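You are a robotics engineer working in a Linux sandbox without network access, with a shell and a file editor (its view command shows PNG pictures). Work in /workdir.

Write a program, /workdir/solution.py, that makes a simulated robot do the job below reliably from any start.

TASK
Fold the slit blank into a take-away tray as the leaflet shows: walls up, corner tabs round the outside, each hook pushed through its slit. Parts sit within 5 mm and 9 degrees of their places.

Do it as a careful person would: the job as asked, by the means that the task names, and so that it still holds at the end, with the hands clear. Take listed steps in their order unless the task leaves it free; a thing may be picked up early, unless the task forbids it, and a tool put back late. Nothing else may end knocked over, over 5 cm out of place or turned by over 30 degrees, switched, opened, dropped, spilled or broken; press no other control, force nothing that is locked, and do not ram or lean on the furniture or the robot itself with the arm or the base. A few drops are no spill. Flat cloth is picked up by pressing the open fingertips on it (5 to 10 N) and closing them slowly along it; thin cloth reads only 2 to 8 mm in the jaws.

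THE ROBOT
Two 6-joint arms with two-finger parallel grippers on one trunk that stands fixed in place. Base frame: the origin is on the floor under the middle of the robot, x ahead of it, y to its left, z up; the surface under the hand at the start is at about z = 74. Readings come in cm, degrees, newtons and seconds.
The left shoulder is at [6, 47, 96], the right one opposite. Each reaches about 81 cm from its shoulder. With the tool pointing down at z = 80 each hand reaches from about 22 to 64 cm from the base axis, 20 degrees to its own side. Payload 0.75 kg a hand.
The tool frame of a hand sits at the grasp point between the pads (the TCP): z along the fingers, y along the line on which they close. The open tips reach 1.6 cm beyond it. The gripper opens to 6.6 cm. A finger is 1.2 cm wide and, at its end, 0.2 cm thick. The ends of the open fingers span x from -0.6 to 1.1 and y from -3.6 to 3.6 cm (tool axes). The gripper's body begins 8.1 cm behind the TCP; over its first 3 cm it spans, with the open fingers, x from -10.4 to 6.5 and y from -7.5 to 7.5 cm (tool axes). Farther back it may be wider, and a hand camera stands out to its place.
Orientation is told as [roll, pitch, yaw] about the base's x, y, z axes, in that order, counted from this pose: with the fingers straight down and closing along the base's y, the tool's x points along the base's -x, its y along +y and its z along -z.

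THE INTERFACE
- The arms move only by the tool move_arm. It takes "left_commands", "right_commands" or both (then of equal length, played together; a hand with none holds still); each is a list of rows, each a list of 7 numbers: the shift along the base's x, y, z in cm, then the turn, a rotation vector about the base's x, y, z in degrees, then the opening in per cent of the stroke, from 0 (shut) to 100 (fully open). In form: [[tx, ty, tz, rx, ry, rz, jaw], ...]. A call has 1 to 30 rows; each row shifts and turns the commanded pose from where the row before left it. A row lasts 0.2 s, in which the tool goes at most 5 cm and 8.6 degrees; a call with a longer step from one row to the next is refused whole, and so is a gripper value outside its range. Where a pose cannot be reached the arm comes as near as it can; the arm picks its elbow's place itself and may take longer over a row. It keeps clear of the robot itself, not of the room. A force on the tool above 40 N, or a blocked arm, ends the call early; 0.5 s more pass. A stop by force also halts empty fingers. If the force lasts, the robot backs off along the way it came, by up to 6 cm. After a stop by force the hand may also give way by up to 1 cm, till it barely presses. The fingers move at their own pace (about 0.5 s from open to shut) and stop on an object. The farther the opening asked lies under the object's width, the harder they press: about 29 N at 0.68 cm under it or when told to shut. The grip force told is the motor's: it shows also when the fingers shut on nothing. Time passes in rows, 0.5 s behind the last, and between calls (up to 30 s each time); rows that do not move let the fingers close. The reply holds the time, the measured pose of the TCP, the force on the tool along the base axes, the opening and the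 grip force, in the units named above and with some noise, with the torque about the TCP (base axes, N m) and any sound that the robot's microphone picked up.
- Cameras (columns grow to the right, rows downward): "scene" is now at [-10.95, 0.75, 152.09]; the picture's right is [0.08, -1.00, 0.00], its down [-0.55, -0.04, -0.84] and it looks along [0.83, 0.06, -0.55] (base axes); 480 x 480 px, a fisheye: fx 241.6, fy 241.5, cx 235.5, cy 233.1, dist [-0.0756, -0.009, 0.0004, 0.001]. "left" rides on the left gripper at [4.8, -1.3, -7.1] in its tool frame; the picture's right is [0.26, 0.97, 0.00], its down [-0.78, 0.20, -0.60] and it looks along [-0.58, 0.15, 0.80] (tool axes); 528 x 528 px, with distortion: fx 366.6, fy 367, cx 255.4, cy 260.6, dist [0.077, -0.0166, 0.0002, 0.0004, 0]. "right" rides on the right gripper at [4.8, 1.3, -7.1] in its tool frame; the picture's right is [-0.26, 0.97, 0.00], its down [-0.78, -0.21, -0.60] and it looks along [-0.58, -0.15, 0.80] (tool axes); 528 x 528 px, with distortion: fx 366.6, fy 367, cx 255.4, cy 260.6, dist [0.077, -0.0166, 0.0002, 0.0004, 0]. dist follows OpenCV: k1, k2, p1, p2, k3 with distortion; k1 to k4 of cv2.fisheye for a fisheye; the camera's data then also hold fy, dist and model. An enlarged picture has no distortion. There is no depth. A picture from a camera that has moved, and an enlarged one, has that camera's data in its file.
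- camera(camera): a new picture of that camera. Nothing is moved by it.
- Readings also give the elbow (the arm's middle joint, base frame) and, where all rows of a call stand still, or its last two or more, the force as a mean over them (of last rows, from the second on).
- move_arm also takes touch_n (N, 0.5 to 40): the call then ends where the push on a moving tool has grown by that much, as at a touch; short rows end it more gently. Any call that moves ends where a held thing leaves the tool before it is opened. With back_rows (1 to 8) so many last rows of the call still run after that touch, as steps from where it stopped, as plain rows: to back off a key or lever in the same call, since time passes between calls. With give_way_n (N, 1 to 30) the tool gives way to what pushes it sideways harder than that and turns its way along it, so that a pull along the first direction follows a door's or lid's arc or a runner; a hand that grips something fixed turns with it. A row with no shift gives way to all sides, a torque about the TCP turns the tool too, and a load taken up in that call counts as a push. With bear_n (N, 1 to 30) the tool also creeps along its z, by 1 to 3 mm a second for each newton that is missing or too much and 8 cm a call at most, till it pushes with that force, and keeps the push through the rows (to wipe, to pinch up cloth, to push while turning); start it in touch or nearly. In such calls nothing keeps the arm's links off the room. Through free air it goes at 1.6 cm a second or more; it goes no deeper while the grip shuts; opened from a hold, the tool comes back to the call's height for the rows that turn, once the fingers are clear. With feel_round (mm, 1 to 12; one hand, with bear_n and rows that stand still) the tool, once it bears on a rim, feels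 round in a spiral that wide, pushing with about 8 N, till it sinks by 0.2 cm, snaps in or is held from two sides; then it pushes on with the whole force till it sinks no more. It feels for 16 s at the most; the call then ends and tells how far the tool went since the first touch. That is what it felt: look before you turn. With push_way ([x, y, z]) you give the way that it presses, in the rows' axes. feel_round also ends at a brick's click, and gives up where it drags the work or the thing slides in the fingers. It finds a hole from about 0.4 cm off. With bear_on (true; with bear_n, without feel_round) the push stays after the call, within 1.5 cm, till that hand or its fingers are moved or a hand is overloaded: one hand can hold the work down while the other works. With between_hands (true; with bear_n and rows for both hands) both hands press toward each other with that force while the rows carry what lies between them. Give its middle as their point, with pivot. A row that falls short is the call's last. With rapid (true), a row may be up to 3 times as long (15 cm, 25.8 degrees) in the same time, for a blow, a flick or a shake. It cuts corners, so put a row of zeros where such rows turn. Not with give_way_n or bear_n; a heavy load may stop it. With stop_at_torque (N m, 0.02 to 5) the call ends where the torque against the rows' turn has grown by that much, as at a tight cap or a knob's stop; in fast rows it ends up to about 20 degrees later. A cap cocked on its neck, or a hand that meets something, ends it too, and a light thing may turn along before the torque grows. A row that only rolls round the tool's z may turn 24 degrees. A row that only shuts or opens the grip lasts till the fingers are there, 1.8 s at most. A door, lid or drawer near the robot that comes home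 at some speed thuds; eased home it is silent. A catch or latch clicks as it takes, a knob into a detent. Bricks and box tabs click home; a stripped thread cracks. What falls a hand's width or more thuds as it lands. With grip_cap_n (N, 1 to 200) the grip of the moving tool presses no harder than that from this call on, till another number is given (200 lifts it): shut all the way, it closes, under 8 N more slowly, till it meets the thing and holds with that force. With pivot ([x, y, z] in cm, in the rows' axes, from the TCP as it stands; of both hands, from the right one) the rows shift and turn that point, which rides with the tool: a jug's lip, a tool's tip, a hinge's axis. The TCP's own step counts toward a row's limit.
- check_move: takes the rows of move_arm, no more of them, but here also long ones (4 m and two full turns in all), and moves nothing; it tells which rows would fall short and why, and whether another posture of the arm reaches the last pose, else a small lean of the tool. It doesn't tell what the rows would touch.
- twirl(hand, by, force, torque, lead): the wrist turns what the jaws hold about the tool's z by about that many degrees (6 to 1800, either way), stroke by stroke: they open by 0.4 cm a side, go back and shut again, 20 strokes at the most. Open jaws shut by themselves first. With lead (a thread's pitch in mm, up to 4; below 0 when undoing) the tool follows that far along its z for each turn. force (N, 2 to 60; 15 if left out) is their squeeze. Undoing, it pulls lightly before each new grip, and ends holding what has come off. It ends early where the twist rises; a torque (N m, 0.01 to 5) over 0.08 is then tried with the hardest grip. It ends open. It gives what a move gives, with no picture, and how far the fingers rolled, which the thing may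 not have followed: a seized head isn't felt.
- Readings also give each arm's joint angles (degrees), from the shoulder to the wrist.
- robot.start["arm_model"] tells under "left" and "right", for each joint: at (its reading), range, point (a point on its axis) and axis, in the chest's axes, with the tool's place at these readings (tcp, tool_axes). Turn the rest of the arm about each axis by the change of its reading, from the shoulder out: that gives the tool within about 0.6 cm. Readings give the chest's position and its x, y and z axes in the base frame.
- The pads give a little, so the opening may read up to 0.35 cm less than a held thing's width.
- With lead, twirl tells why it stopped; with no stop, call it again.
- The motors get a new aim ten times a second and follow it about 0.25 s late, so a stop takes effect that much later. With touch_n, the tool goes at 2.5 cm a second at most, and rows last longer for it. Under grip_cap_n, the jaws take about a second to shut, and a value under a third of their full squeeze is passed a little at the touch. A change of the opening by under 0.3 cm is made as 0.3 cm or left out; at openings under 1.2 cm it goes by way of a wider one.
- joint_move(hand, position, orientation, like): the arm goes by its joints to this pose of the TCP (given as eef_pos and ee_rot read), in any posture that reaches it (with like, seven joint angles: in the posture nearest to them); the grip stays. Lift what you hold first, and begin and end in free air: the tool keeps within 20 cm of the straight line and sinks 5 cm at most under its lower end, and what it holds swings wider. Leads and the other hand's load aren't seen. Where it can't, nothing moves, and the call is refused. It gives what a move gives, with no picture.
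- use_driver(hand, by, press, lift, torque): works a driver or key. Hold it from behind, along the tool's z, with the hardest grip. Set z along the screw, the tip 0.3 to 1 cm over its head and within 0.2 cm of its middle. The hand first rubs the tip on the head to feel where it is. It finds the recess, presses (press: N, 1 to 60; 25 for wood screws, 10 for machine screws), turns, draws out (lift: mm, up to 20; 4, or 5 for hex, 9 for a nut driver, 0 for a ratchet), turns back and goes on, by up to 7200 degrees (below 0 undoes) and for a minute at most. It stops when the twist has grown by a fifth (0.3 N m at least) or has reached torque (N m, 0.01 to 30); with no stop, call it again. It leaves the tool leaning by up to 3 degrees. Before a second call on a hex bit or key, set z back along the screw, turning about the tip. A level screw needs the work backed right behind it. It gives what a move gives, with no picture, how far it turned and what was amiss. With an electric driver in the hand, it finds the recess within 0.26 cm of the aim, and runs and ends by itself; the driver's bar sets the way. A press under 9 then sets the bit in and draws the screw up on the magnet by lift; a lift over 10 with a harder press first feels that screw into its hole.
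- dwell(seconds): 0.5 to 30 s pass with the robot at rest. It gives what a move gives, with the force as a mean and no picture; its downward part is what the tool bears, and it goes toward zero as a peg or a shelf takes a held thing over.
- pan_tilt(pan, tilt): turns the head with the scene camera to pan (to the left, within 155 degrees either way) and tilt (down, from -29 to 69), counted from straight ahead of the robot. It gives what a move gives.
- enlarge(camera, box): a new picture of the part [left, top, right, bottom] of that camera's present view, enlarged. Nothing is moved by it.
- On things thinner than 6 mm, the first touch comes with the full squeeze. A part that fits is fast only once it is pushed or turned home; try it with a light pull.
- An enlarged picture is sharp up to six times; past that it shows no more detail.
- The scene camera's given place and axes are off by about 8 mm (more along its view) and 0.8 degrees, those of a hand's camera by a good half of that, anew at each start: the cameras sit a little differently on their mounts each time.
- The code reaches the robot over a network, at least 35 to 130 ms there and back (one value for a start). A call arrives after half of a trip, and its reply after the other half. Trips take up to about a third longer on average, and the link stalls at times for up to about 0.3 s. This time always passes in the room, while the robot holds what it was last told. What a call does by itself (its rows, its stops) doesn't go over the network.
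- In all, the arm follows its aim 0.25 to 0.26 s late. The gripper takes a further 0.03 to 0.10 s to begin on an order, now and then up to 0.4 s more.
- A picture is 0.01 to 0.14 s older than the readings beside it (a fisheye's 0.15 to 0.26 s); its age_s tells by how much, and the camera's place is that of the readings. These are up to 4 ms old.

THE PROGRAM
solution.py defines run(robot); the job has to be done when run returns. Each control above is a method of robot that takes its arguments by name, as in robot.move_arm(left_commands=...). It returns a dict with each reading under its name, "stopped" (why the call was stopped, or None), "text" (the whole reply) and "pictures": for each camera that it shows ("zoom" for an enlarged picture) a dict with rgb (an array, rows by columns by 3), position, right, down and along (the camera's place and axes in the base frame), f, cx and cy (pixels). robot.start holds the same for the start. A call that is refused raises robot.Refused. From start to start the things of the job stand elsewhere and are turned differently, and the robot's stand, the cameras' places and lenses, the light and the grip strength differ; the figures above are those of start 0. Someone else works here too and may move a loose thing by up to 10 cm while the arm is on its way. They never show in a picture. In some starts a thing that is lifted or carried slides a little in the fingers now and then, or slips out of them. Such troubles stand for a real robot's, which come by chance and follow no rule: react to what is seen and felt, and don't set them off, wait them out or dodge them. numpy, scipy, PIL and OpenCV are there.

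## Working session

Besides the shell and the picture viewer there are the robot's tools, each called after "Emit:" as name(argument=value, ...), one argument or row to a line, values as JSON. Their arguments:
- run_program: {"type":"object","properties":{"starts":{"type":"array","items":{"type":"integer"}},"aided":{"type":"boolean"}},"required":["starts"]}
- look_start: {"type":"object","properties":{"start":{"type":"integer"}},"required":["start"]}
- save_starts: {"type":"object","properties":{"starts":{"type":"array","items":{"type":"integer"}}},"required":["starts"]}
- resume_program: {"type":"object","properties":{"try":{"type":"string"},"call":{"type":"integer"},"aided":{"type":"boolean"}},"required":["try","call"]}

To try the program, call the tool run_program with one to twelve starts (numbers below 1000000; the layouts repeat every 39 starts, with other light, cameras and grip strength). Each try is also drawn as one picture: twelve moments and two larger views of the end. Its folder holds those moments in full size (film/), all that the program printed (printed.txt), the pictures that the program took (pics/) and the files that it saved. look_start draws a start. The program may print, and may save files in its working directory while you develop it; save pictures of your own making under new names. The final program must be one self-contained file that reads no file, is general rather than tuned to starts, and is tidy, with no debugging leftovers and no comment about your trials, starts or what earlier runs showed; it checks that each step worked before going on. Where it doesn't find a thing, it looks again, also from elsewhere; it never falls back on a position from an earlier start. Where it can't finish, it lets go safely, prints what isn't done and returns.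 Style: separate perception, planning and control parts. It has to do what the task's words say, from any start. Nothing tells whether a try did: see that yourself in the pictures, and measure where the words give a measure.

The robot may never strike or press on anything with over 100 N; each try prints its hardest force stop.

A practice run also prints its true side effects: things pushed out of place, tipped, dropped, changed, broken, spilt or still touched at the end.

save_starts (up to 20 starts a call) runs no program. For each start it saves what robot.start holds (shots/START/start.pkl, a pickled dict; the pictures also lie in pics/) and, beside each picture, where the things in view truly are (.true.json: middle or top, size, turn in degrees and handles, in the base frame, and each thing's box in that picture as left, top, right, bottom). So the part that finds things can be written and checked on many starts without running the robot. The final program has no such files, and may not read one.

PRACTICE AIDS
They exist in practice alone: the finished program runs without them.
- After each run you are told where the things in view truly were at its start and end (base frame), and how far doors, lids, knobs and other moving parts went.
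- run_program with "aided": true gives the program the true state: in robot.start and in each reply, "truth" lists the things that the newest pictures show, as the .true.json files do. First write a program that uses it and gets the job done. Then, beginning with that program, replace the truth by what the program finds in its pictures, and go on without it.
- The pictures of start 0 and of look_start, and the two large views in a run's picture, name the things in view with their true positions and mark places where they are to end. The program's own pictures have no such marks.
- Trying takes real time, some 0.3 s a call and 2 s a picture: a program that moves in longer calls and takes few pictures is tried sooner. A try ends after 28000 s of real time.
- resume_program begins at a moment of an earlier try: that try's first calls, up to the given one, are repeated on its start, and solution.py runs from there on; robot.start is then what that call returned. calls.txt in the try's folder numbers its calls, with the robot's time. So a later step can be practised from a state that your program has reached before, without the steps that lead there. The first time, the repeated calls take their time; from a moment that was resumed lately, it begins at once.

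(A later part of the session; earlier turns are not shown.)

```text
truly, at the start (base frame, cm): slit tray blank middle [31.2, 15.1, 74.1], turned -70.0 degrees; slit tray blank front right corner tab middle [24.7, -5.1, 74.1], turned to 0.0 degrees (shut 90.0, open 0.0); slit tray blank right end wall middle [36.9, -0.9, 74.1], turned to 0.0 degrees (shut 90.0, open 0.0); slit tray blank front right hook middle [25.4, -7.1, 74.1], turned to 0.0 degrees (shut 90.0, open 0.0); slit tray blank back left hook middle [37.0, 37.3, 74.1], turned to 0.0 degrees (shut 90.0, open 0.0); slit tray blank back left corner tab middle [37.8, 35.3, 74.1], turned to 0.0 degrees (shut 90.0, open 0.0); slit tray blank front side wall middle [19.2, 10.8, 74.1], turned to 0.0 degrees (shut 90.0, open 0.0); slit tray blank left end wall middle [25.6, 31.1, 74.1], turned to 0.0 degrees (shut 90.0, open 0.0); slit tray blank back right corner tab middle [49.0, 3.6, 74.1], turned to 0.0 degrees (shut 90.0, open 0.0); slit tray blank back right hook middle [49.7, 1.5, 74.1], turned to 0.0 degrees (shut 90.0, open 0.0); slit tray blank back side wall middle [43.3, 19.4, 74.1], turned to 0.0 degrees (shut 90.0, open 0.0); tray leaflet middle [64.2, 12.1, 87.3], turned -81.0 degrees
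truly, at the end (base frame, cm): slit tray blank middle [36.7, 1.7, 74.1], turned -83.0 degrees; slit tray blank left end wall middle [35.0, 16.7, 76.0], turned to 89.4 degrees (shut 90.0, open 0.0); slit tray blank front left hook middle [27.4, 15.6, 76.1], turned to 92.3 degrees (shut 90.0, open 0.0); slit tray blank front left corner tab middle [25.7, 15.9, 76.1], turned to 89.6 degrees (shut 90.0, open 0.0); slit tray blank front right corner tab middle [29.2, -14.6, 76.1], turned to 89.8 degrees (shut 90.0, open 0.0); slit tray blank front right hook middle [30.8, -13.9, 76.1], turned to 92.4 degrees (shut 90.0, open 0.0); slit tray blank back left hook middle [42.7, 17.3, 76.1], turned to 92.3 degrees (shut 90.0, open 0.0); slit tray blank back left corner tab middle [44.3, 18.0, 76.1], turned to 89.4 degrees (shut 90.0, open 0.0); slit tray blank right end wall middle [38.4, -13.3, 76.0], turned to 89.4 degrees (shut 90.0, open 0.0); slit tray blank back right hook middle [46.0, -12.1, 76.1], turned to 91.0 degrees (shut 90.0, open 0.0); slit tray blank back right corner tab middle [47.8, -12.4, 76.1], turned to 90.1 degrees (shut 90.0, open 0.0); slit tray blank front side wall middle [25.9, 0.5, 76.0], turned to 90.7 degrees (shut 90.0, open 0.0); slit tray blank back side wall middle [47.5, 3.0, 76.0], turned to 90.9 degrees (shut 90.0, open 0.0); tray leaflet middle [64.4, 12.1, 87.3], turned -81.0 degrees
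truly, parts that move: slit tray blank front right corner tab turns from 90 (shut) to 0 (open) degrees: 0 at the start, 0 to 90.1 on the way, 89.8 at the end; slit tray blank right end wall turns from 90 (shut) to 0 (open) degrees: 0 at the start, 0 to 169.6 on the way, 89.4 at the end; slit tray blank front right hook turns from 90 (shut) to 0 (open) degrees: 0 at the start, 0 to 172 on the way, 92.4 at the end; slit tray blank back left hook turns from 90 (shut) to 0 (open) degrees: 0 at the start, 0 to 172 on the way, 92.3 at the end; slit tray blank back left corner tab turns from 90 (shut) to 0 (open) degrees: 0 at the start, 0 to 90.2 on the way, 89.4 at the end; slit tray blank front side wall turns from 90 (shut) to 0 (open) degrees: 0 at the start, 0 to 90.9 on the way, 90.7 at the end; slit tray blank left end wall turns from 90 (shut) to 0 (open) degrees: 0 at the start, -2.7 to 167.7 on the way, 89.4 at the end; slit tray blank back right corner tab turns from 90 (shut) to 0 (open) degrees: 0 at the start, 0 to 90.2 on the way, 90.1 at the end
The tray is folded and all four hooks hold.

start 100: the program ran to its end; ended at 1321 s after 879 calls; force stops 0; side effects: none; picture: runs/079_start100/film.png
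truly, at the start (base frame, cm): slit tray blank middle [41.5, 1.9, 74.1], turned -114.0 degrees; slit tray blank right end wall middle [34.7, -13.6, 74.1], turned to 0.0 degrees (shut 90.0, open 0.0); slit tray blank front right corner tab middle [22.9, -8.3, 74.1], turned to 0.0 degrees (shut 90.0, open 0.0); slit tray blank front side wall middle [29.7, 7.0, 74.1], turned to 0.0 degrees (shut 90.0, open 0.0); slit tray blank front left corner tab middle [36.3, 22.5, 74.1], turned to 0.0 degrees (shut 90.0, open 0.0); slit tray blank back right corner tab middle [46.6, -18.7, 74.1], turned to 0.0 degrees (shut 90.0, open 0.0); slit tray blank back right hook middle [45.7, -20.7, 74.1], turned to 0.0 degrees (shut 90.0, open 0.0); slit tray blank front left hook middle [37.2, 24.5, 74.1], turned to 0.0 degrees (shut 90.0, open 0.0); slit tray blank left end wall middle [48.2, 17.4, 74.1], turned to 0.0 degrees (shut 90.0, open 0.0); slit tray blank back side wall middle [53.2, -3.2, 74.1], turned to 0.0 degrees (shut 90.0, open 0.0); slit tray blank back left corner tab middle [60.0, 12.1, 74.1], turned to 0.0 degrees (shut 90.0, open 0.0); slit tray blank back left hook middle [60.9, 14.2, 74.1], turned to 0.0 degrees (shut 90.0, open 0.0); tray leaflet middle [70.3, -3.4, 87.3], turned -112.0 degrees
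truly, at the end (base frame, cm): slit tray blank middle [34.3, -1.4, 74.1], turned -98.0 degrees; slit tray blank right end wall middle [32.3, -16.3, 76.0], turned to 89.4 degrees (shut 90.0, open 0.0); slit tray blank back right hook middle [39.9, -17.1, 76.1], turned to 90.4 degrees (shut 90.0, open 0.0); slit tray blank front left corner tab middle [27.0, 15.1, 76.1], turned to 89.5 degrees (shut 90.0, open 0.0); slit tray blank back right corner tab middle [41.5, -17.8, 76.1], turned to 89.8 degrees (shut 90.0, open 0.0); slit tray blank front right hook middle [24.7, -15.0, 76.1], turned to 90.3 degrees (shut 90.0, open 0.0); slit tray blank front right corner tab middle [23.0, -15.3, 76.1], turned to 89.5 degrees (shut 90.0, open 0.0); slit tray blank front left hook middle [28.6, 14.4, 76.1], turned to 92.7 degrees (shut 90.0, open 0.0); slit tray blank left end wall middle [36.3, 13.6, 76.0], turned to 89.4 degrees (shut 90.0, open 0.0); slit tray blank back left hook middle [43.9, 12.3, 76.1], turned to 90.6 degrees (shut 90.0, open 0.0); slit tray blank back left corner tab middle [45.6, 12.6, 76.1], turned to 90.1 degrees (shut 90.0, open 0.0); slit tray blank back side wall middle [45.1, -2.8, 76.0], turned to 90.9 degrees (shut 90.0, open 0.0); slit tray blank front side wall middle [23.5, 0.1, 76.0], turned to 90.4 degrees (shut 90.0, open 0.0)
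truly, parts that move: slit tray blank right end wall turns from 90 (shut) to 0 (open) degrees: 0 at the start, 0 to 172 on the way, 89.4 at the end; slit tray blank front right corner tab turns from 90 (shut) to 0 (open) degrees: 0 at the start, 0 to 90.1 on the way, 89.5 at the end; slit tray blank front side wall turns from 90 (shut) to 0 (open) degrees: 0 at the start, 0 to 90.9 on the way, 90.4 at the end; slit tray blank front left corner tab turns from 90 (shut) to 0 (open) degrees: 0 at the start, 0 to 90.4 on the way, 89.5 at the end; slit tray blank back right corner tab turns from 90 (shut) to 0 (open) degrees: 0 at the start, 0 to 90.2 on the way, 89.8 at the end; slit tray blank back right hook turns from 90 (shut) to 0 (open) degrees: 0 at the start, 0 to 172 on the way, 90.4 at the end; slit tray blank front left hook turns from 90 (shut) to 0 (open) degrees: 0 at the start, -0.8 to 172 on the way, 92.7 at the end; slit tray blank left end wall turns from 90 (shut) to 0 (open) degrees: 0 at the start, -0.9 to 170.8 on the way, 89.4 at the end
The tray is folded and all four hooks hold.

start 101: the program ran to its end; ended at 1323 s after 915 calls; force stops 1, the hardest at 40 N; side effects: none; picture: runs/079_start101/film.png
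truly, at the start (base frame, cm): slit tray blank middle [34.4, 6.0, 74.1], turned -105.0 degrees; slit tray blank right end wall middle [29.9, -10.3, 74.1], turned to 0.0 degrees (shut 90.0, open 0.0); slit tray blank back right corner tab middle [42.4, -13.7, 74.1], turned to 0.0 degrees (shut 90.0, open 0.0); slit tray blank back right hook middle [41.8, -15.8, 74.1], turned to 0.0 degrees (shut 90.0, open 0.0); slit tray blank front side wall middle [22.1, 9.4, 74.1], turned to 0.0 degrees (shut 90.0, open 0.0); slit tray blank back side wall middle [46.7, 2.6, 74.1], turned to 0.0 degrees (shut 90.0, open 0.0); slit tray blank left end wall middle [38.9, 22.3, 74.1], turned to 0.0 degrees (shut 90.0, open 0.0); slit tray blank front left corner tab middle [26.4, 25.7, 74.1], turned to 0.0 degrees (shut 90.0, open 0.0); slit tray blank back left hook middle [51.9, 20.9, 74.1], turned to 0.0 degrees (shut 90.0, open 0.0); slit tray blank back left corner tab middle [51.4, 18.8, 74.1], turned to 0.0 degrees (shut 90.0, open 0.0); tray leaflet middle [68.3, -1.0, 87.3], turned -72.0 degrees
truly, at the end (base frame, cm): slit tray blank middle [35.3, -0.3, 74.1], turned -84.0 degrees; slit tray blank front right corner tab middle [27.5, -16.5, 76.1], turned to 89.3 degrees (shut 90.0, open 0.0); slit tray blank front right hook middle [29.1, -15.9, 76.1], turned to 92.8 degrees (shut 90.0, open 0.0); slit tray blank right end wall middle [36.8, -15.3, 76.0], turned to 89.4 degrees (shut 90.0, open 0.0); slit tray blank left end wall middle [33.8, 14.7, 76.0], turned to 89.6 degrees (shut 90.0, open 0.0); slit tray blank front left hook middle [26.1, 13.6, 76.1], turned to 92.7 degrees (shut 90.0, open 0.0); slit tray blank front left corner tab middle [24.4, 14.0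, 76.1], turned to 90.0 degrees (shut 90.0, open 0.0); slit tray blank back left hook middle [41.5, 15.2, 76.1], turned to 92.6 degrees (shut 90.0, open 0.0); slit tray blank back left corner tab middle [43.1, 15.8, 76.1], turned to 90.1 degrees (shut 90.0, open 0.0); slit tray blank back right hook middle [44.4, -14.3, 76.1], turned to 88.4 degrees (shut 90.0, open 0.0); slit tray blank back right corner tab middle [46.1, -14.6, 76.1], turned to 90.1 degrees (shut 90.0, open 0.0); slit tray blank front side wall middle [24.5, -1.4, 76.0], turned to 90.4 degrees (shut 90.0, open 0.0); slit tray blank back side wall middle [46.1, 0.8, 76.0], turned to 90.9 degrees (shut 90.0, open 0.0)
truly, parts that move: slit tray blank right end wall turns from 90 (shut) to 0 (open) degrees: 0 at the start, -0.4 to 166.5 on the way, 89.4 at the end; slit tray blank back right corner tab turns from 90 (shut) to 0 (open) degrees: 0 at the start, 0 to 90.2 on the way, 90.1 at the end; slit tray blank back right hook turns from 90 (shut) to 0 (open) degrees: 0 at the start, 0 to 172 on the way, 88.4 at the end; slit tray blank front side wall turns from 90 (shut) to 0 (open) degrees: 0 at the start, 0 to 90.9 on the way, 90.4 at the end; slit tray blank back side wall turns from 90 (shut) to 0 (open) degrees: 0 at the start, 0 to 90.9 on the way, 90.9 at the end; slit tray blank left end wall turns from 90 (shut) to 0 (open) degrees: 0 at the start, 0 to 169.5 on the way, 89.6 at the end; slit tray blank front left corner tab turns from 90 (shut) to 0 (open) degrees: 0 at the start, 0 to 90.6 on the way, 90 at the end; slit tray blank back left hook turns from 90 (shut) to 0 (open) degrees: 0 at the start, 0 to 172 on the way, 92.6 at the end
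Trying again: stopped in row 4 (right hand): the force on the tool passed its limit at 40 N (the readings are from after the stop); the commanded pose is now the measured one
Trying again: the front right hook has not gone far enough
The tray is folded and all four hooks hold.

start 103: the program ran to its end; ended at 1321 s after 949 calls; force stops 0; side effects: none; picture: runs/079_start103/film.png
truly, at the start (base frame, cm): slit tray blank middle [38.0, -2.4, 74.1], turned -79.0 degrees; slit tray blank left end wall middle [34.8, 14.3, 74.1], turned to 0.0 degrees (shut 90.0, open 0.0); slit tray blank right end wall middle [41.3, -19.0, 74.1], turned to 0.0 degrees (shut 90.0, open 0.0); slit tray blank front right corner tab middle [28.6, -21.3, 74.1], turned to 0.0 degrees (shut 90.0, open 0.0); slit tray blank back left corner tab middle [47.5, 16.6, 74.1], turned to 0.0 degrees (shut 90.0, open 0.0); slit tray blank back left hook middle [47.0, 18.8, 74.1], turned to 0.0 degrees (shut 90.0, open 0.0); slit tray blank front side wall middle [25.5, -4.8, 74.1], turned to 0.0 degrees (shut 90.0, open 0.0); slit tray blank back right corner tab middle [54.0, -16.4, 74.1], turned to 0.0 degrees (shut 90.0, open 0.0); slit tray blank back right hook middle [54.4, -18.5, 74.1], turned to 0.0 degrees (shut 90.0, open 0.0); slit tray blank back side wall middle [50.6, 0.1, 74.1], turned to 0.0 degrees (shut 90.0, open 0.0); tray leaflet middle [68.9, -6.0, 87.3], turned -96.0 degrees
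truly, at the end (base frame, cm): slit tray blank middle [35.5, -1.4, 74.1], turned -89.0 degrees; slit tray blank front right corner tab middle [26.5, -17.0, 76.1], turned to 89.8 degrees (shut 90.0, open 0.0); slit tray blank front right hook middle [28.2, -16.4, 76.1], turned to 92.4 degrees (shut 90.0, open 0.0); slit tray blank right end wall middle [35.9, -16.5, 76.0], turned to 89.6 degrees (shut 90.0, open 0.0); slit tray blank front left corner tab middle [25.8, 13.7, 76.1], turned to 89.3 degrees (shut 90.0, open 0.0); slit tray blank front left hook middle [27.5, 13.2, 76.1], turned to 92.5 degrees (shut 90.0, open 0.0); slit tray blank left end wall middle [35.2, 13.6, 76.0], turned to 89.4 degrees (shut 90.0, open 0.0); slit tray blank back right hook middle [43.5, -16.1, 76.1], turned to 90.6 degrees (shut 90.0, open 0.0); slit tray blank back right corner tab middle [45.2, -16.5, 76.1], turned to 90.1 degrees (shut 90.0, open 0.0); slit tray blank back left hook middle [42.9, 13.5, 76.1], turned to 92.6 degrees (shut 90.0, open 0.0); slit tray blank back left corner tab middle [44.6, 14.1, 76.1], turned to 90.1 degrees (shut 90.0, open 0.0); slit tray blank front side wall middle [24.6, -1.7, 76.0], turned to 90.3 degrees (shut 90.0, open 0.0); slit tray blank back side wall middle [46.4, -1.2, 76.0], turned to 90.9 degrees (shut 90.0, open 0.0)
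truly, parts that move: slit tray blank left end wall turns from 90 (shut) to 0 (open) degrees: 0 at the start, 0 to 172 on the way, 89.4 at the end; slit tray blank right end wall turns from 90 (shut) to 0 (open) degrees: 0 at the start, -0.7 to 172 on the way, 89.6 at the end; slit tray blank front right corner tab turns from 90 (shut) to 0 (open) degrees: 0 at the start, 0 to 90.5 on the way, 89.8 at the end; slit tray blank back left corner tab turns from 90 (shut) to 0 (open) degrees: 0 at the start, 0 to 90.2 on the way, 90.1 at the end; slit tray blank back left hook turns from 90 (shut) to 0 (open) degrees: 0 at the start, 0 to 172 on the way, 92.6 at the end; slit tray blank front side wall turns from 90 (shut) to 0 (open) degrees: 0 at the start, 0 to 90.9 on the way, 90.3 at the end; slit tray blank back right corner tab turns from 90 (shut) to 0 (open) degrees: 0 at the start, 0 to 90.4 on the way, 90.1 at the end; slit tray blank back right hook turns from 90 (shut) to 0 (open) degrees: 0 at the start, -1.7 to 172 on the way, 90.6 at the end
Trying again: the right hand does not see the blank where it was
The tray is folded and all four hooks hold.

start 105: the program ran to its end; ended at 1474 s after 994 calls; force stops 0; side effects: none; picture: runs/079_start105/film.png
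truly, at the start (base frame, cm): slit tray blank middle [39.6, 4.8, 74.1], turned -121.0 degrees; slit tray blank right end wall middle [30.8, -9.6, 74.1], turned to 0.0 degrees (shut 90.0, open 0.0); slit tray blank front left corner tab middle [37.3, 25.9, 74.1], turned to 0.0 degrees (shut 90.0, open 0.0); slit tray blank left end wall middle [48.4, 19.3, 74.1], turned to 0.0 degrees (shut 90.0, open 0.0); slit tray blank back right corner tab middle [41.9, -16.2, 74.1], turned to 0.0 degrees (shut 90.0, open 0.0); slit tray blank back right hook middle [40.8, -18.1, 74.1], turned to 0.0 degrees (shut 90.0, open 0.0); slit tray blank back side wall middle [50.5, -1.8, 74.1], turned to 0.0 degrees (shut 90.0, open 0.0); slit tray blank front side wall middle [28.7, 11.5, 74.1], turned to 0.0 degrees (shut 90.0, open 0.0); tray leaflet middle [71.4, -12.2, 87.3], turned -81.0 degrees
truly, at the end (base frame, cm): slit tray blank middle [35.6, -2.6, 74.1], turned -97.0 degrees; slit tray blank right end wall middle [33.7, -17.6, 76.0], turned to 89.4 degrees (shut 90.0, open 0.0); slit tray blank front right hook middle [26.1, -16.3, 76.1], turned to 92.5 degrees (shut 90.0, open 0.0); slit tray blank front right corner tab middle [24.3, -16.6, 76.1], turned to 89.8 degrees (shut 90.0, open 0.0); slit tray blank back right hook middle [41.3, -18.3, 76.1], turned to 94.1 degrees (shut 90.0, open 0.0); slit tray blank back right corner tab middle [42.9, -19.0, 76.1], turned to 89.4 degrees (shut 90.0, open 0.0); slit tray blank front left corner tab middle [28.2, 13.8, 76.1], turned to 89.6 degrees (shut 90.0, open 0.0); slit tray blank front left hook middle [29.8, 13.1, 76.1], turned to 95.0 degrees (shut 90.0, open 0.0); slit tray blank left end wall middle [37.5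, 12.3, 76.0], turned to 89.3 degrees (shut 90.0, open 0.0); slit tray blank back left hook middle [45.1, 11.1, 76.1], turned to 90.5 degrees (shut 90.0, open 0.0); slit tray blank back left corner tab middle [46.8, 11.4, 76.1], turned to 90.0 degrees (shut 90.0, open 0.0); slit tray blank front side wall middle [24.8, -1.2, 76.0], turned to 90.7 degrees (shut 90.0, open 0.0); slit tray blank back side wall middle [46.4, -4.0, 76.0], turned to 90.9 degrees (shut 90.0, open 0.0)
truly, parts that move: slit tray blank right end wall turns from 90 (shut) to 0 (open) degrees: 0 at the start, 0 to 169.2 on the way, 89.4 at the end; slit tray blank front left corner tab turns from 90 (shut) to 0 (open) degrees: 0 at the start, 0 to 90.4 on the way, 89.6 at the end; slit tray blank left end wall turns from 90 (shut) to 0 (open) degrees: 0 at the start, -1.5 to 170.2 on the way, 89.3 at the end; slit tray blank back right corner tab turns from 90 (shut) to 0 (open) degrees: 0 at the start, 0 to 90.2 on the way, 89.4 at the end; slit tray blank back right hook turns from 90 (shut) to 0 (open) degrees: 0 at the start, 0 to 172 on the way, 94.1 at the end; slit tray blank back side wall turns from 90 (shut) to 0 (open) degrees: 0 at the start, 0 to 90.9 on the way, 90.9 at the end; slit tray blank front side wall turns from 90 (shut) to 0 (open) degrees: 0 at the start, 0 to 90.9 on the way, 90.7 at the end; slit tray blank front left hook turns from 90 (shut) to 0 (open) degrees: 0 at the start, 0 to 172 on the way, 95 at the end
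The tray is folded and all four hooks hold.

start 107: the program ran to its end; ended at 1611 s after 1088 calls; force stops 0; side effects: none; picture: runs/079_start107/film.png
truly, at the start (base frame, cm): slit tray blank middle [29.7, -4.5, 74.1], turned -121.0 degrees; slit tray blank back right corner tab middle [32.0, -25.6, 74.1], turned to 0.0 degrees (shut 90.0, open 0.0); slit tray blank back right hook middle [30.8, -27.5, 74.1], turned to 0.0 degrees (shut 90.0, open 0.0); slit tray blank back side wall middle [40.6, -11.2, 74.1], turned to 0.0 degrees (shut 90.0, open 0.0); slit tray blank left end wall middle [38.6, 9.9, 74.1], turned to 0.0 degrees (shut 90.0, open 0.0); slit tray blank right end wall middle [20.9, -19.0, 74.1], turned to 0.0 degrees (shut 90.0, open 0.0); slit tray blank front left corner tab middle [27.5, 16.6, 74.1], turned to 0.0 degrees (shut 90.0, open 0.0); slit tray blank front left hook middle [28.6, 18.4, 74.1], turned to 0.0 degrees (shut 90.0, open 0.0); slit tray blank back left corner tab middle [49.5, 3.1, 74.1], turned to 0.0 degrees (shut 90.0, open 0.0); slit tray blank back left hook middle [50.6, 5.0, 74.1], turned to 0.0 degrees (shut 90.0, open 0.0); slit tray blank front side wall middle [18.8, 2.1, 74.1], turned to 0.0 degrees (shut 90.0, open 0.0); tray leaflet middle [69.7, -1.4, 87.3], turned -120.0 degrees
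truly, at the end (base frame, cm): slit tray blank middle [37.4, 1.0, 74.1], turned -110.0 degrees; slit tray blank front left corner tab middle [34.0, 18.6, 76.1], turned to 89.4 degrees (shut 90.0, open 0.0); slit tray blank front left hook middle [35.4, 17.6, 76.1], turned to 94.2 degrees (shut 90.0, open 0.0); slit tray blank back right corner tab middle [40.9, -16.7, 76.1], turned to 89.8 degrees (shut 90.0, open 0.0); slit tray blank back right hook middle [39.5, -15.6, 76.1], turned to 92.8 degrees (shut 90.0, open 0.0); slit tray blank right end wall middle [32.2, -13.2, 76.0], turned to 89.4 degrees (shut 90.0, open 0.0); slit tray blank left end wall middle [42.7, 15.1, 76.0], turned to 89.4 degrees (shut 90.0, open 0.0); slit tray blank front right hook middle [25.1, -10.3, 76.1], turned to 90.4 degrees (shut 90.0, open 0.0); slit tray blank front right corner tab middle [23.3, -10.1, 76.1], turned to 89.4 degrees (shut 90.0, open 0.0); slit tray blank back left hook middle [49.8, 12.1, 76.1], turned to 92.8 degrees (shut 90.0, open 0.0); slit tray blank front side wall middle [27.2, 4.8, 76.0], turned to 90.3 degrees (shut 90.0, open 0.0); slit tray blank back left corner tab middle [51.5, 12.0, 76.1], turned to 90.1 degrees (shut 90.0, open 0.0); slit tray blank back side wall middle [47.6, -2.8, 76.0], turned to 90.9 degrees (shut 90.0, open 0.0)
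truly, parts that move: slit tray blank back right corner tab turns from 90 (shut) to 0 (open) degrees: 0 at the start, 0 to 90.2 on the way, 89.8 at the end; slit tray blank back right hook turns from 90 (shut) to 0 (open) degrees: 0 at the start, 0 to 172 on the way, 92.8 at the end; slit tray blank back side wall turns from 90 (shut) to 0 (open) degrees: 0 at the start, 0 to 90.9 on the way, 90.9 at the end; slit tray blank left end wall turns from 90 (shut) to 0 (open) degrees: 0 at the start, -0.1 to 172 on the way, 89.4 at the end; slit tray blank right end wall turns from 90 (shut) to 0 (open) degrees: 0 at the start, 0 to 165.5 on the way, 89.4 at the end; slit tray blank front left corner tab turns from 90 (shut) to 0 (open) degrees: 0 at the start, 0 to 90.1 on the way, 89.4 at the end; slit tray blank front left hook turns from 90 (shut) to 0 (open) degrees: 0 at the start, 0 to 172 on the way, 94.2 at the end; slit tray blank back left corner tab turns from 90 (shut) to 0 (open) degrees: 0 at the start, 0 to 90.2 on the way, 90.1 at the end
The tray is folded and all four hooks hold.

start 108: the program ran to its end; ended at 1214 s after 820 calls; force stops 0; side effects: none; picture: runs/079_start108/film.png
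truly, at the start (base frame, cm): slit tray blank middle [39.8, -0.1, 74.1], turned -101.0 degrees; slit tray blank front right corner tab middle [23.8, -14.1, 74.1], turned to 0.0 degrees (shut 90.0, open 0.0); slit tray blank front right hook middle [23.4, -16.2, 74.1], turned to 0.0 degrees (shut 90.0, open 0.0); slit tray blank front side wall middle [27.2, 2.4, 74.1], turned to 0.0 degrees (shut 90.0, open 0.0); slit tray blank front left corner tab middle [30.4, 18.9, 74.1], turned to 0.0 degrees (shut 90.0, open 0.0); slit tray blank right end wall middle [36.5, -16.7, 74.1], turned to 0.0 degrees (shut 90.0, open 0.0); slit tray blank front left hook middle [30.8, 21.1, 74.1], turned to 0.0 degrees (shut 90.0, open 0.0); slit tray blank left end wall middle [43.1, 16.6, 74.1], turned to 0.0 degrees (shut 90.0, open 0.0); slit tray blank back right corner tab middle [49.2, -19.1, 74.1], turned to 0.0 degrees (shut 90.0, open 0.0); slit tray blank back right hook middle [48.7, -21.2, 74.1], turned to 0.0 degrees (shut 90.0, open 0.0); slit tray blank back side wall middle [52.3, -2.5, 74.1], turned to 0.0 degrees (shut 90.0, open 0.0); slit tray blank back left corner tab middle [55.7, 13.9, 74.1], turned to 0.0 degrees (shut 90.0, open 0.0); slit tray blank back left hook middle [56.1, 16.1, 74.1], turned to 0.0 degrees (shut 90.0, open 0.0)
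truly, at the end (base frame, cm): slit tray blank middle [38.2, 6.5, 74.1], turned -91.0 degrees; slit tray blank front left corner tab middle [29.1, 21.9, 76.1], turned to 89.9 degrees (shut 90.0, open 0.0); slit tray blank front left hook middle [30.8, 21.4, 76.1], turned to 92.4 degrees (shut 90.0, open 0.0); slit tray blank left end wall middle [38.5, 21.5, 76.0], turned to 89.4 degrees (shut 90.0, open 0.0); slit tray blank back left hook middle [46.1, 21.1, 76.1], turned to 92.4 degrees (shut 90.0, open 0.0); slit tray blank back left corner tab middle [47.8, 21.6, 76.1], turned to 89.6 degrees (shut 90.0, open 0.0); slit tray blank front right corner tab middle [28.5, -8.7, 76.1], turned to 89.9 degrees (shut 90.0, open 0.0); slit tray blank front right hook middle [30.2, -8.2, 76.1], turned to 92.2 degrees (shut 90.0, open 0.0); slit tray blank right end wall middle [37.9, -8.6, 76.0], turned to 89.6 degrees (shut 90.0, open 0.0); slit tray blank front side wall middle [27.3, 6.7, 76.0], turned to 90.7 degrees (shut 90.0, open 0.0); slit tray blank back right hook middle [45.6, -8.5, 76.1], turned to 93.6 degrees (shut 90.0, open 0.0); slit tray blank back right corner tab middle [47.3, -9.0, 76.1], turned to 90.3 degrees (shut 90.0, open 0.0); slit tray blank back side wall middle [49.1, 6.3, 76.0], turned to 90.9 degrees (shut 90.0, open 0.0)
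truly, parts that move: slit tray blank front right corner tab turns from 90 (shut) to 0 (open) degrees: 0 at the start, 0 to 90.5 on the way, 89.9 at the end; slit tray blank front right hook turns from 90 (shut) to 0 (open) degrees: 0 at the start, -1.3 to 172 on the way, 92.2 at the end; slit tray blank front side wall turns from 90 (shut) to 0 (open) degrees: 0 at the start, 0 to 90.9 on the way, 90.7 at the end; slit tray blank front left corner tab turns from 90 (shut) to 0 (open) degrees: 0 at the start, 0 to 90.3 on the way, 89.9 at the end; slit tray blank right end wall turns from 90 (shut) to 0 (open) degrees: 0 at the start, 0 to 172 on the way, 89.6 at the end; slit tray blank front left hook turns from 90 (shut) to 0 (open) degrees: 0 at the start, 0 to 172 on the way, 92.4 at the end; slit tray blank left end wall turns from 90 (shut) to 0 (open) degrees: 0 at the start, -1.4 to 167.9 on the way, 89.4 at the end; slit tray blank back right corner tab turns from 90 (shut) to 0 (open) degrees: 0 at the start, 0 to 90.4 on the way, 90.3 at the end
The tray is folded and all four hooks hold.

start 110: the program ran to its end; ended at 1218 s after 881 calls; force stops 0; side effects: none; picture: runs/079_start110/film.png
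truly, at the start (base frame, cm): slit tray blank middle [34.2, 7.1, 74.1], turned -99.0 degrees; slit tray blank left end wall middle [36.7, 23.9, 74.1], turned to 0.0 degrees (shut 90.0, open 0.0); slit tray blank back left hook middle [49.8, 24.0, 74.1], turned to 0.0 degrees (shut 90.0, open 0.0); slit tray blank back left corner tab middle [49.5, 21.8, 74.1], turned to 0.0 degrees (shut 90.0, open 0.0); slit tray blank right end wall middle [31.7, -9.7, 74.1], turned to 0.0 degrees (shut 90.0, open 0.0); slit tray blank front left corner tab middle [23.9, 25.6, 74.1], turned to 0.0 degrees (shut 90.0, open 0.0); slit tray blank back right corner tab middle [44.5, -11.5, 74.1], turned to 0.0 degrees (shut 90.0, open 0.0); slit tray blank back right hook middle [44.1, -13.6, 74.1], turned to 0.0 degrees (shut 90.0, open 0.0); slit tray blank front side wall middle [21.6, 9.0, 74.1], turned to 0.0 degrees (shut 90.0, open 0.0); slit tray blank back side wall middle [46.8, 5.2, 74.1], turned to 0.0 degrees (shut 90.0, open 0.0); tray leaflet middle [66.0, 3.2, 87.3], turned -98.0 degrees
truly, at the end (base frame, cm): slit tray blank middle [34.0, 2.5, 74.1], turned -92.0 degrees; slit tray blank front left corner tab middle [25.2, 18.2, 76.1], turned to 89.7 degrees (shut 90.0, open 0.0); slit tray blank front left hook middle [26.9, 17.6, 76.1], turned to 90.5 degrees (shut 90.0, open 0.0); slit tray blank left end wall middle [34.5, 17.6, 76.0], turned to 89.4 degrees (shut 90.0, open 0.0); slit tray blank back left hook middle [42.2, 17.0, 76.1], turned to 90.9 degrees (shut 90.0, open 0.0); slit tray blank back left corner tab middle [43.9, 17.4, 76.1], turned to 89.9 degrees (shut 90.0, open 0.0); slit tray blank right end wall middle [33.4, -12.6, 76.0],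 turned to 89.5 degrees (shut 90.0, open 0.0); slit tray blank front right corner tab middle [24.0, -12.4, 76.1], turned to 89.6 degrees (shut 90.0, open 0.0); slit tray blank front right hook middle [25.7, -12.0, 76.1], turned to 95.0 degrees (shut 90.0, open 0.0); slit tray blank back right hook middle [41.1, -12.6, 76.1], turned to 92.5 degrees (shut 90.0, open 0.0); slit tray blank back right corner tab middle [42.7, -13.2, 76.1], turned to 90.2 degrees (shut 90.0, open 0.0); slit tray blank front side wall middle [23.1, 2.9, 76.0], turned to 90.4 degrees (shut 90.0, open 0.0); slit tray blank back side wall middle [44.8, 2.1, 76.0], turned to 90.9 degrees (shut 90.0, open 0.0)
truly, parts that move: slit tray blank left end wall turns from 90 (shut) to 0 (open) degrees: 0 at the start, 0 to 166.6 on the way, 89.4 at the end; slit tray blank back left hook turns from 90 (shut) to 0 (open) degrees: 0 at the start, 0 to 172 on the way, 90.9 at the end; slit tray blank back left corner tab turns from 90 (shut) to 0 (open) degrees: 0 at the start, 0 to 90.3 on the way, 89.9 at the end; slit tray blank right end wall turns from 90 (shut) to 0 (open) degrees: 0 at the start, 0 to 169.9 on the way, 89.5 at the end; slit tray blank front left corner tab turns from 90 (shut) to 0 (open) degrees: 0 at the start, 0 to 90.3 on the way, 89.7 at the end; slit tray blank back right corner tab turns from 90 (shut) to 0 (open) degrees: 0 at the start, 0 to 90.3 on the way, 90.2 at the end; slit tray blank back right hook turns from 90 (shut) to 0 (open) degrees: 0 at the start, 0 to 172 on the way, 92.5 at the end; slit tray blank front side wall turns from 90 (shut) to 0 (open) degrees: 0 at the start, 0 to 90.9 on the way, 90.4 at the end
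The tray is folded and all four hooks hold.

start 111: the program ran to its end; ended at 1308 s after 881 calls; force stops 0; side effects: none; picture: runs/079_start111/film.png
truly, at the start (base frame, cm): slit tray blank middle [35.4, 0.8, 74.1], turned -87.0 degrees; slit tray blank left end wall middle [34.4, 17.8, 74.1], turned to 0.0 degrees (shut 90.0, open 0.0); slit tray blank back left corner tab middle [47.3, 18.4, 74.1], turned to 0.0 degrees (shut 90.0, open 0.0); slit tray blank back left hook middle [47.1, 20.6, 74.1], turned to 0.0 degrees (shut 90.0, open 0.0); slit tray blank right end wall middle [36.3, -16.1, 74.1], turned to 0.0 degrees (shut 90.0, open 0.0); slit tray blank back side wall middle [48.1, 1.6, 74.1], turned to 0.0 degrees (shut 90.0, open 0.0); slit tray blank front right corner tab middle [23.4, -16.7, 74.1], turned to 0.0 degrees (shut 90.0, open 0.0); slit tray blank front side wall middle [22.6, 0.1, 74.1], turned to 0.0 degrees (shut 90.0, open 0.0); slit tray blank back right corner tab middle [49.2, -15.2, 74.1], turned to 0.0 degrees (shut 90.0, open 0.0); slit tray blank back right hook middle [49.3, -17.4, 74.1], turned to 0.0 degrees (shut 90.0, open 0.0); tray leaflet middle [74.6, -3.2, 87.3], turned -98.0 degrees
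truly, at the end (base frame, cm): slit tray blank middle [35.3, 1.9, 74.1], turned -90.0 degrees; slit tray blank front left corner tab middle [25.8, 17.2, 76.1], turned to 89.6 degrees (shut 90.0, open 0.0); slit tray blank front left hook middle [27.5, 16.7, 76.1], turned to 94.3 degrees (shut 90.0, open 0.0); slit tray blank left end wall middle [35.2, 17.0, 76.0], turned to 89.5 degrees (shut 90.0, open 0.0); slit tray blank front right corner tab middle [26.1, -13.5, 76.1], turned to 89.9 degrees (shut 90.0, open 0.0); slit tray blank front right hook middle [27.8, -13.0, 76.1], turned to 88.5 degrees (shut 90.0, open 0.0); slit tray blank back left hook middle [42.9, 16.8, 76.1], turned to 92.5 degrees (shut 90.0, open 0.0); slit tray blank right end wall middle [35.4, -13.2, 76.0], turned to 89.6 degrees (shut 90.0, open 0.0); slit tray blank back left corner tab middle [44.6, 17.3, 76.1], turned to 90.0 degrees (shut 90.0, open 0.0); slit tray blank back right hook middle [43.1, -12.8, 76.1], turned to 92.3 degrees (shut 90.0, open 0.0); slit tray blank back right corner tab middle [44.8, -13.3, 76.1], turned to 90.3 degrees (shut 90.0, open 0.0); slit tray blank front side wall middle [24.4, 1.8, 76.0], turned to 90.4 degrees (shut 90.0, open 0.0); slit tray blank back side wall middle [46.2, 2.0, 76.0], turned to 90.9 degrees (shut 90.0, open 0.0)
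truly, parts that move: slit tray blank left end wall turns from 90 (shut) to 0 (open) degrees: 0 at the start, 0 to 172 on the way, 89.5 at the end; slit tray blank back left corner tab turns from 90 (shut) to 0 (open) degrees: 0 at the start, 0 to 90.3 on the way, 90 at the end; slit tray blank back left hook turns from 90 (shut) to 0 (open) degrees: 0 at the start, 0 to 172 on the way, 92.5 at the end; slit tray blank right end wall turns from 90 (shut) to 0 (open) degrees: 0 at the start, -0.9 to 163.3 on the way, 89.6 at the end; slit tray blank back side wall turns from 90 (shut) to 0 (open) degrees: 0 at the start, 0 to 90.9 on the way, 90.9 at the end; slit tray blank front right corner tab turns from 90 (shut) to 0 (open) degrees: 0 at the start, -0.1 to 90.5 on the way, 89.9 at the end; slit tray blank front side wall turns from 90 (shut) to 0 (open) degrees: 0 at the start, 0 to 90.9 on the way, 90.4 at the end; slit tray blank back right corner tab turns from 90 (shut) to 0 (open) degrees: 0 at the start, 0 to 90.4 on the way, 90.3 at the end
The tray is folded and all four hooks hold.
```

```bash
cd /workdir && f=runs/079_start101/calls.txt; head -3 $f | cut -c1-400; n=$(grep -n "passed its limit" $f | head -1 | cut -d: -f1); echo line $n; sed -n "$((n-14)),$((n+6))p" $f | cut -c1-520; echo; f=runs/079_start98/calls.txt; grep -n "left the tool" $f | cut -c1-260 | head -20
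```

```text
1 1.1 s dwell
2 1.1 s camera
3 2.6 s dwell
line
sed: invalid option -- '1'
Usage: sed [OPTION]... {script-only-if-no-other-script} [input-file]...

  -n, --quiet, --silent
                 suppress automatic printing of pattern space
      --debug
                 annotate program execution
  -e script, --expression=script
                 add the script to the commands to be executed
  -f script-file, --file=script-file
                 add the contents of script-file to the commands to be executed
  --follow-symlinks
                 follow symlinks when processing in place
  -i[SUFFIX], --in-place[=SUFFIX]
                 edit files in place (makes backup if SUFFIX supplied)
  -l N, --line-length=N
                 specify the desired line-wrap length for the 'l' command
  --posix
                 disable all GNU extensions.
  -E, -r, --regexp-extended
                 use extended regular expressions in the script
                 (for portability use POSIX -E).
  -s, --separate
                 consider files as separate rather than as a single,
                 continuous long stream.
      --sandbox
                 operate in sandbox mode (disable e/r/w commands).
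  -u, --unbuffered
                 load minimal amounts of data from the input files and flush
                 the output buffers more often
  -z, --null-data
                 separate lines by NUL characters
      --help     display this help and exit
      --version  output version information and exit

If no -e, --expression, -f, or --file option is given, then the first
non-option argument is taken as the sed script to interpret.  All
remaining arguments are names of input files; if no input files are
specified, then the standard input is read.

GNU sed home page: <https://www.gnu.org/software/sed/>.
General help using GNU software: <https://www.gnu.org/gethelp/>.
```

```bash
cd /workdir && grep -l "passed its limit" runs/07*/calls.txt runs/06*/calls.txt runs/07*/printed.txt 2>/dev/null; cat harness.py | head -120
```

```text
runs/079_start101/printed.txt


# ======== development harness ========
import pickle,time,glob,traceback
from PIL import Image, ImageDraw
import builtins
_log=None
def print(*a,**k):
    global _log
    _log=_log or open('log.txt','w');builtins.print(*a,file=_log,flush=True)
    if str(a[0]).startswith(('END','Not done','The tray')): builtins.print(' '.join(map(str,a))[:170])
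np.set_printoptions(precision=2,suppress=True,linewidth=200)
SHORT={f:f[0][0].upper()+''.join('+' if k>0 else '-' for k in f[1:]) for f in FLAPS}
TNAMES={NAMES[f].replace(' tab',' corner tab'):f for f in FLAPS}
class D: n=0;pic=0;true={};new={};place=None;leaf=None;verbose=True;stop=None;resume=None;fit=None;t0=time.time();job=None;steps=999
TIME=Counter()
class Halt(BaseException): pass
class Counted:
    def __init__(s,r): s.r=r;s.start=r.start;s.Refused=r.Refused
    def __getattr__(s,k):
        if k.startswith('__'): raise AttributeError(k)
        f=getattr(s.r,k)
        def g(**a):
            D.n+=1;t=time.time();r=f(**a);D.reply=r;TIME[k+str(a.get('camera',''))[:1]]+=time.time()-t
            for l in r.get('text','').split('\n'):
                if re.search('heard',l,re.I): print('   SOUND',D.n,l)
                if 'out of reach' in l: print('   REACH',D.n,l[-150:])
            if r.get('stopped'): print('   CUT',D.n,r['stopped'][:90])
            if r.get('pictures') and r.get('truth'):
                T={t['name']:t for t in r['truth']};b=T.get('slit tray blank')
                if b: D.place=vec(*b['centre'][:2],wrap(b['yaw']+90,180)-90,b['centre'][2]-74.1,b['tilt'])
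                if 'tray leaflet' in T: D.leaf=vec(*T['tray leaflet']['centre'][:2],T['tray leaflet']['yaw'])
                D.new={TNAMES[k[16:]]:t['now'] for k,t in T.items() if k[16:] in TNAMES};D.true.update(D.new)
            return r
        return g
def overlay(fit):
    im=fit.picture.rgb.copy();v=fit.view
    im[v.hidden>0]=(im[v.hidden>0]*.7+vec(50,0,50)).astype(np.uint8)
    _,_,uv,n=fit.edges(fit.x)
    if len(uv):
        off,found=fit.match(uv,n,3);sh=sample(v.hidden,uv)==0
        for u,h,l in zip(uv,found&(abs(off)<2),sh):
            cv2.circle(im,(int(u[0]*16),int(u[1]*16)),16,(120,120,120) if not l else (0,255,0) if h else (255,0,0),-1,cv2.LINE_AA,4)
    return im
def save(im,t):
    im=Image.fromarray(im);d=ImageDraw.Draw(im);d.rectangle([0,12,6*len(t)+4,24],fill=(0,0,0));d.text((2,12),t,fill=(255,255,0));im.save(f'v{D.pic:03d}.jpg',quality=88);D.pic+=1
_fit=fit_blank
def fit_blank(belief,view):
    t=time.time();f=_fit(belief,view);J=D.job;sd=np.sqrt(np.diag(f.P))
    ang=' '.join('%s=%.0f/%s%s'%(SHORT[k],f.x[i],'%.0f'%D.new[k] if k in D.new else '','?'*int(sd[i]>3.5)) for k in FLAPS for i in [belief.index(k)]
                 if (abs(f.x[i]-belief.x[i])>1.5 or belief.P[i,i]>4*f.P[i,i] or (view.source=='scene' and f.x[i]>3) or (k in D.new and abs(f.x[i]-D.new[k])>3)))
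    src=view.source
    if src=='scene': where='at %s'%f.x[[0,1,5]].round(1)+('' if D.place is None else ' err %s'%(f.x[[0,1,5]]-D.place[:3]).round(1))+(' leaf %s'%(J.eyes.room.leaflet-(0 if D.leaf is None else D.leaf)).round(1) if J.eyes.room.leaflet is not None else ' NO LEAF')
    else:
        tip=lambda x:apply(inverse(belief.blank(x))@belief.tool(src,view.joints[src],x),TIP)
        where='d%s'%(tip(f.x)-tip(belief.x))+(' TILT %s'%D.place[3:] if D.place is not None and D.place[4]>.5 else '')
    line='v%d %s%s %d/%d m%d %s %s'%(D.pic,src[0].upper(),'' if f.good() else ' BAD',f.count,f.shown,f.mismatch,where,ang)
    print('   ',line)
    pickle.dump(dict(call=D.n,x=belief.x,P=belief.P,mounts=belief.mounts,tints=belief.tints,source=src,joints=view.joints,openings={h:a.opening for h,a in J.rig.arms.items()},leaflet=J.eyes.room.leaflet,shapes=J.eyes.room.beyond_table(belief.blank()[:3,3]),true=dict(D.true),new=D.new,place=D.place,fx=f.x),open(f'f{D.pic:03d}.pkl','wb'))
    save(overlay(f),line[:86]);return f
def desc(r):
    if r is None: return '-'
    if isinstance(r,Lift): return desc(r.grip)+'^%d/%.2g'%(r.top,r.follow)
    n=type(r).__name__
    if isinstance(r,Clamp): return '%s(%s,%.0f,%d,%d)'%(n,SHORT[r.wall],(inverse(crease_frame(r.wall,0))@r.frame)[1,3],r.heading,r.lean)
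    if isinstance(r,CornerRole): return n+'%+d'%r.facing
    return n+'%.2f'%r.drawback
def hook(c,name,before=None,after=None):
    f=getattr(c,name)
    def g(s,*a,**k):
        if before: before(s,*a,**k)
        r=f(s,*a,**k)
        if after: after(s,r,*a,**k)
        return r
    setattr(c,name,g)
def dump(o):
    return {k:v for k,v in o.__dict__.items() if not isinstance(v,(Rig,Eyes,Skills,Planner,Belief,Room,Counted,Kinematics)) and k not in('arms','kinematics','faults','table')}
def parts(j): return [j,j.rig,j.eyes,j.skills,j.belief,j.eyes.room]+[j.rig.arms[h] for h in HANDS]
def checkpoint(job):
    t=job.eyes.room.table
    pickle.dump(([dump(o) for o in parts(job)],None if t is None else t.points[t.vertices],D.true,D.start),open(f'ck{D.n}.pkl','wb'));D.ck=D.n
def announce(job,p):
    print('== [%d] %s m%.1f %s %s %s (%.0fs)'%(D.ck,p.step.name,p.margin,p.hand,desc(p.holder),desc(p.worker),time.time()-D.t0))
    D.steps-=1
    if D.steps<0 or (D.stop and D.stop in p.step.name): raise Halt
hook(Job,'advance',before=checkpoint)
hook(Job,'carry_out',before=announce)
hook(Job,'sequel',after=lambda s,r,p:r and print('  + %s m%.1f %s'%(r.step.name,r.margin,desc(r.worker))))
hook(Planner,'slide',after=lambda s,r,*a:print('== [%d] slide'%D.ck,len(r[1]),*r[0][1:]))
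hook(Skills,'check_grip',before=lambda s,h,f:print('    shut w%.2f'%s.rig.arms[h].opening,s.rig.tip(h),D.reply[h+'_gripper_force']))
hook(Rig,'land',after=lambda s,r,h,T,within:within<.1 and print('    landed',s.tip(h)-apply(T,TIP),'w%.2f'%s.arms[h].opening))
hook(Skills,'pinch',after=lambda s,r,h,role:print('    pinched w%.2f'%s.rig.arms[h].opening,s.rig.arms[h].squeeze))
hook(Eyes,'calibrate',after=lambda s,r,h:r or print('NO MOUNT',h))
def run(robot):
    R=Counted(robot)
    if D.resume:
        state,table,D.true,R.start=pickle.load(open(glob.glob('/workdir/runs/%s*/ck%d.pkl'%D.resume)[0],'rb'));D.n=D.resume[1]
    D.start={k:v for k,v in R.start.items() if k!='pictures'}
    job=D.job=Job(R)
    try:
        if D.resume:
            for o,d in zip(parts(job),state): o.__dict__.update(d)
            if table is not None: job.eyes.room.extend_table(table)
        else: job.get_ready()
        job.work();job.report()
    except Halt: print('halted')
    except Exception: print(traceback.format_exc());print('END crashed')
    print({k:int(v) for k,v in TIME.items()},'cpu %.0f'%time.process_time())
    print('END calls',D.n,'pics',D.pic,'%.0fs'%(time.time()-D.t0),' '.join('%s=%.0f'%(SHORT[f],D.true[f]) for f in FLAPS if f in D.true))
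```

```bash
cd /workdir && f=runs/079_start101/calls.txt; cut -d' ' -f4- $f | sed 's/[0-9]\+/N/g' | sort | uniq -c | sort -rn | head; grep -n -i "stop\|force" $f | head; grep -H -B6 -A3 "CUT.*force" runs/07[1-6]*/log.txt | cut -c1-200
```

```text
    665 move_arm
    119 dwell
    108 camera
     22 enlarge
      1 pan_tilt
runs/071_start63/log.txt-    v99 R 16/16 m0 d[-0.02 -0.03  0.04] 
runs/071_start63/log.txt-    v100 R 93/102 m0 d[ 0.09 -0.13 -0.04] T++=42/42
runs/071_start63/log.txt-    v101 S 369/407 m0 at [ 40.7   5.8 -90.5] err [0.  0.6 0.5] leaf [ 1.   0.8 -0.8] E+=89/91 E-=88/89 S+=91/91 S-=89/90 T++=42/42 T+-=89/89 T-+=90/90 T--=89/90 H++=93/93 H+-=
runs/071_start63/log.txt-== [927] slide 2 [ 39.   6. -96.]
runs/071_start63/log.txt-    v102 L 143/171 m0 d[0.81 0.5  0.28] 
runs/071_start63/log.txt-    v103 R 30/33 m41 d[ 0.23 -0.18  0.05] 
runs/071_start63/log.txt:   CUT 948 stopped in row 3 (right hand): the force on the tool passed its limit at 40 N (the reading
runs/071_start63/log.txt-Trying again: stopped in row 3 (right hand): the force on the tool passed its limit at 40 N (the readings are from after the stop); the commanded pose is now the measured one
runs/071_start63/log.txt-    v104 S 327/370 m0 at [ 39.9   6.1 -90.2] err [ 0.1  0.5 -0.2] leaf [ 0.8  0.8 -2.6] E+=89/89 E-=88/89 S+=90/91 S-=89/90 T++=42/42 T+-=89/89 T-+=90/90 T--=89/89 H++=93/93 H
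runs/071_start63/log.txt-== [956] slide 2 [ 39.   6. -96.]
--
runs/075_start73/log.txt-== [50] slide 2 [ 38.  -6. -84.]
runs/075_start73/log.txt-    v7 L 271/276 m2 d[-0.3   0.34  0.15] 
runs/075_start73/log.txt-    v8 R 258/271 m5 d[-0.15  0.26 -0.17] 
runs/075_start73/log.txt-    v9 S 676/697 m0 at [ 37.9  -5.9 -83.6] err [ 0.1 -0.1 -0.6] leaf [ 1.1 -0.9 -1.9] E+=28/28 T++=30/30 T+-=30/30
runs/075_start73/log.txt-== [86] crease the left end wall m3.1 right Clamp(E+,-5,90,0)^58/0 Pin0.00 (327s)
runs/075_start73/log.txt-    v10 R 139/144 m8 d[ 0.06 -0.55 -0.22] 
runs/075_start73/log.txt:   CUT 96 stopped in row 1 (right hand): the force on the tool passed its limit at 40 N (the reading
runs/075_start73/log.txt-Trying again: stopped in row 1 (right hand): the force on the tool passed its limit at 40 N (the readings are from after the stop); the commanded pose is now the measured one
runs/075_start73/log.txt-    v11 S 687/713 m0 at [ 37.9  -5.8 -83.7] err [ 0.1 -0.3 -0.7] leaf [ 1.1 -0.9 -1.9] E+=28/28 T++=30/30 T+-=30/30
runs/075_start73/log.txt-== [101] crease the left end wall m3.1 right Clamp(E+,-5,-90,0)^58/0 Pin0.00 (357s)
```

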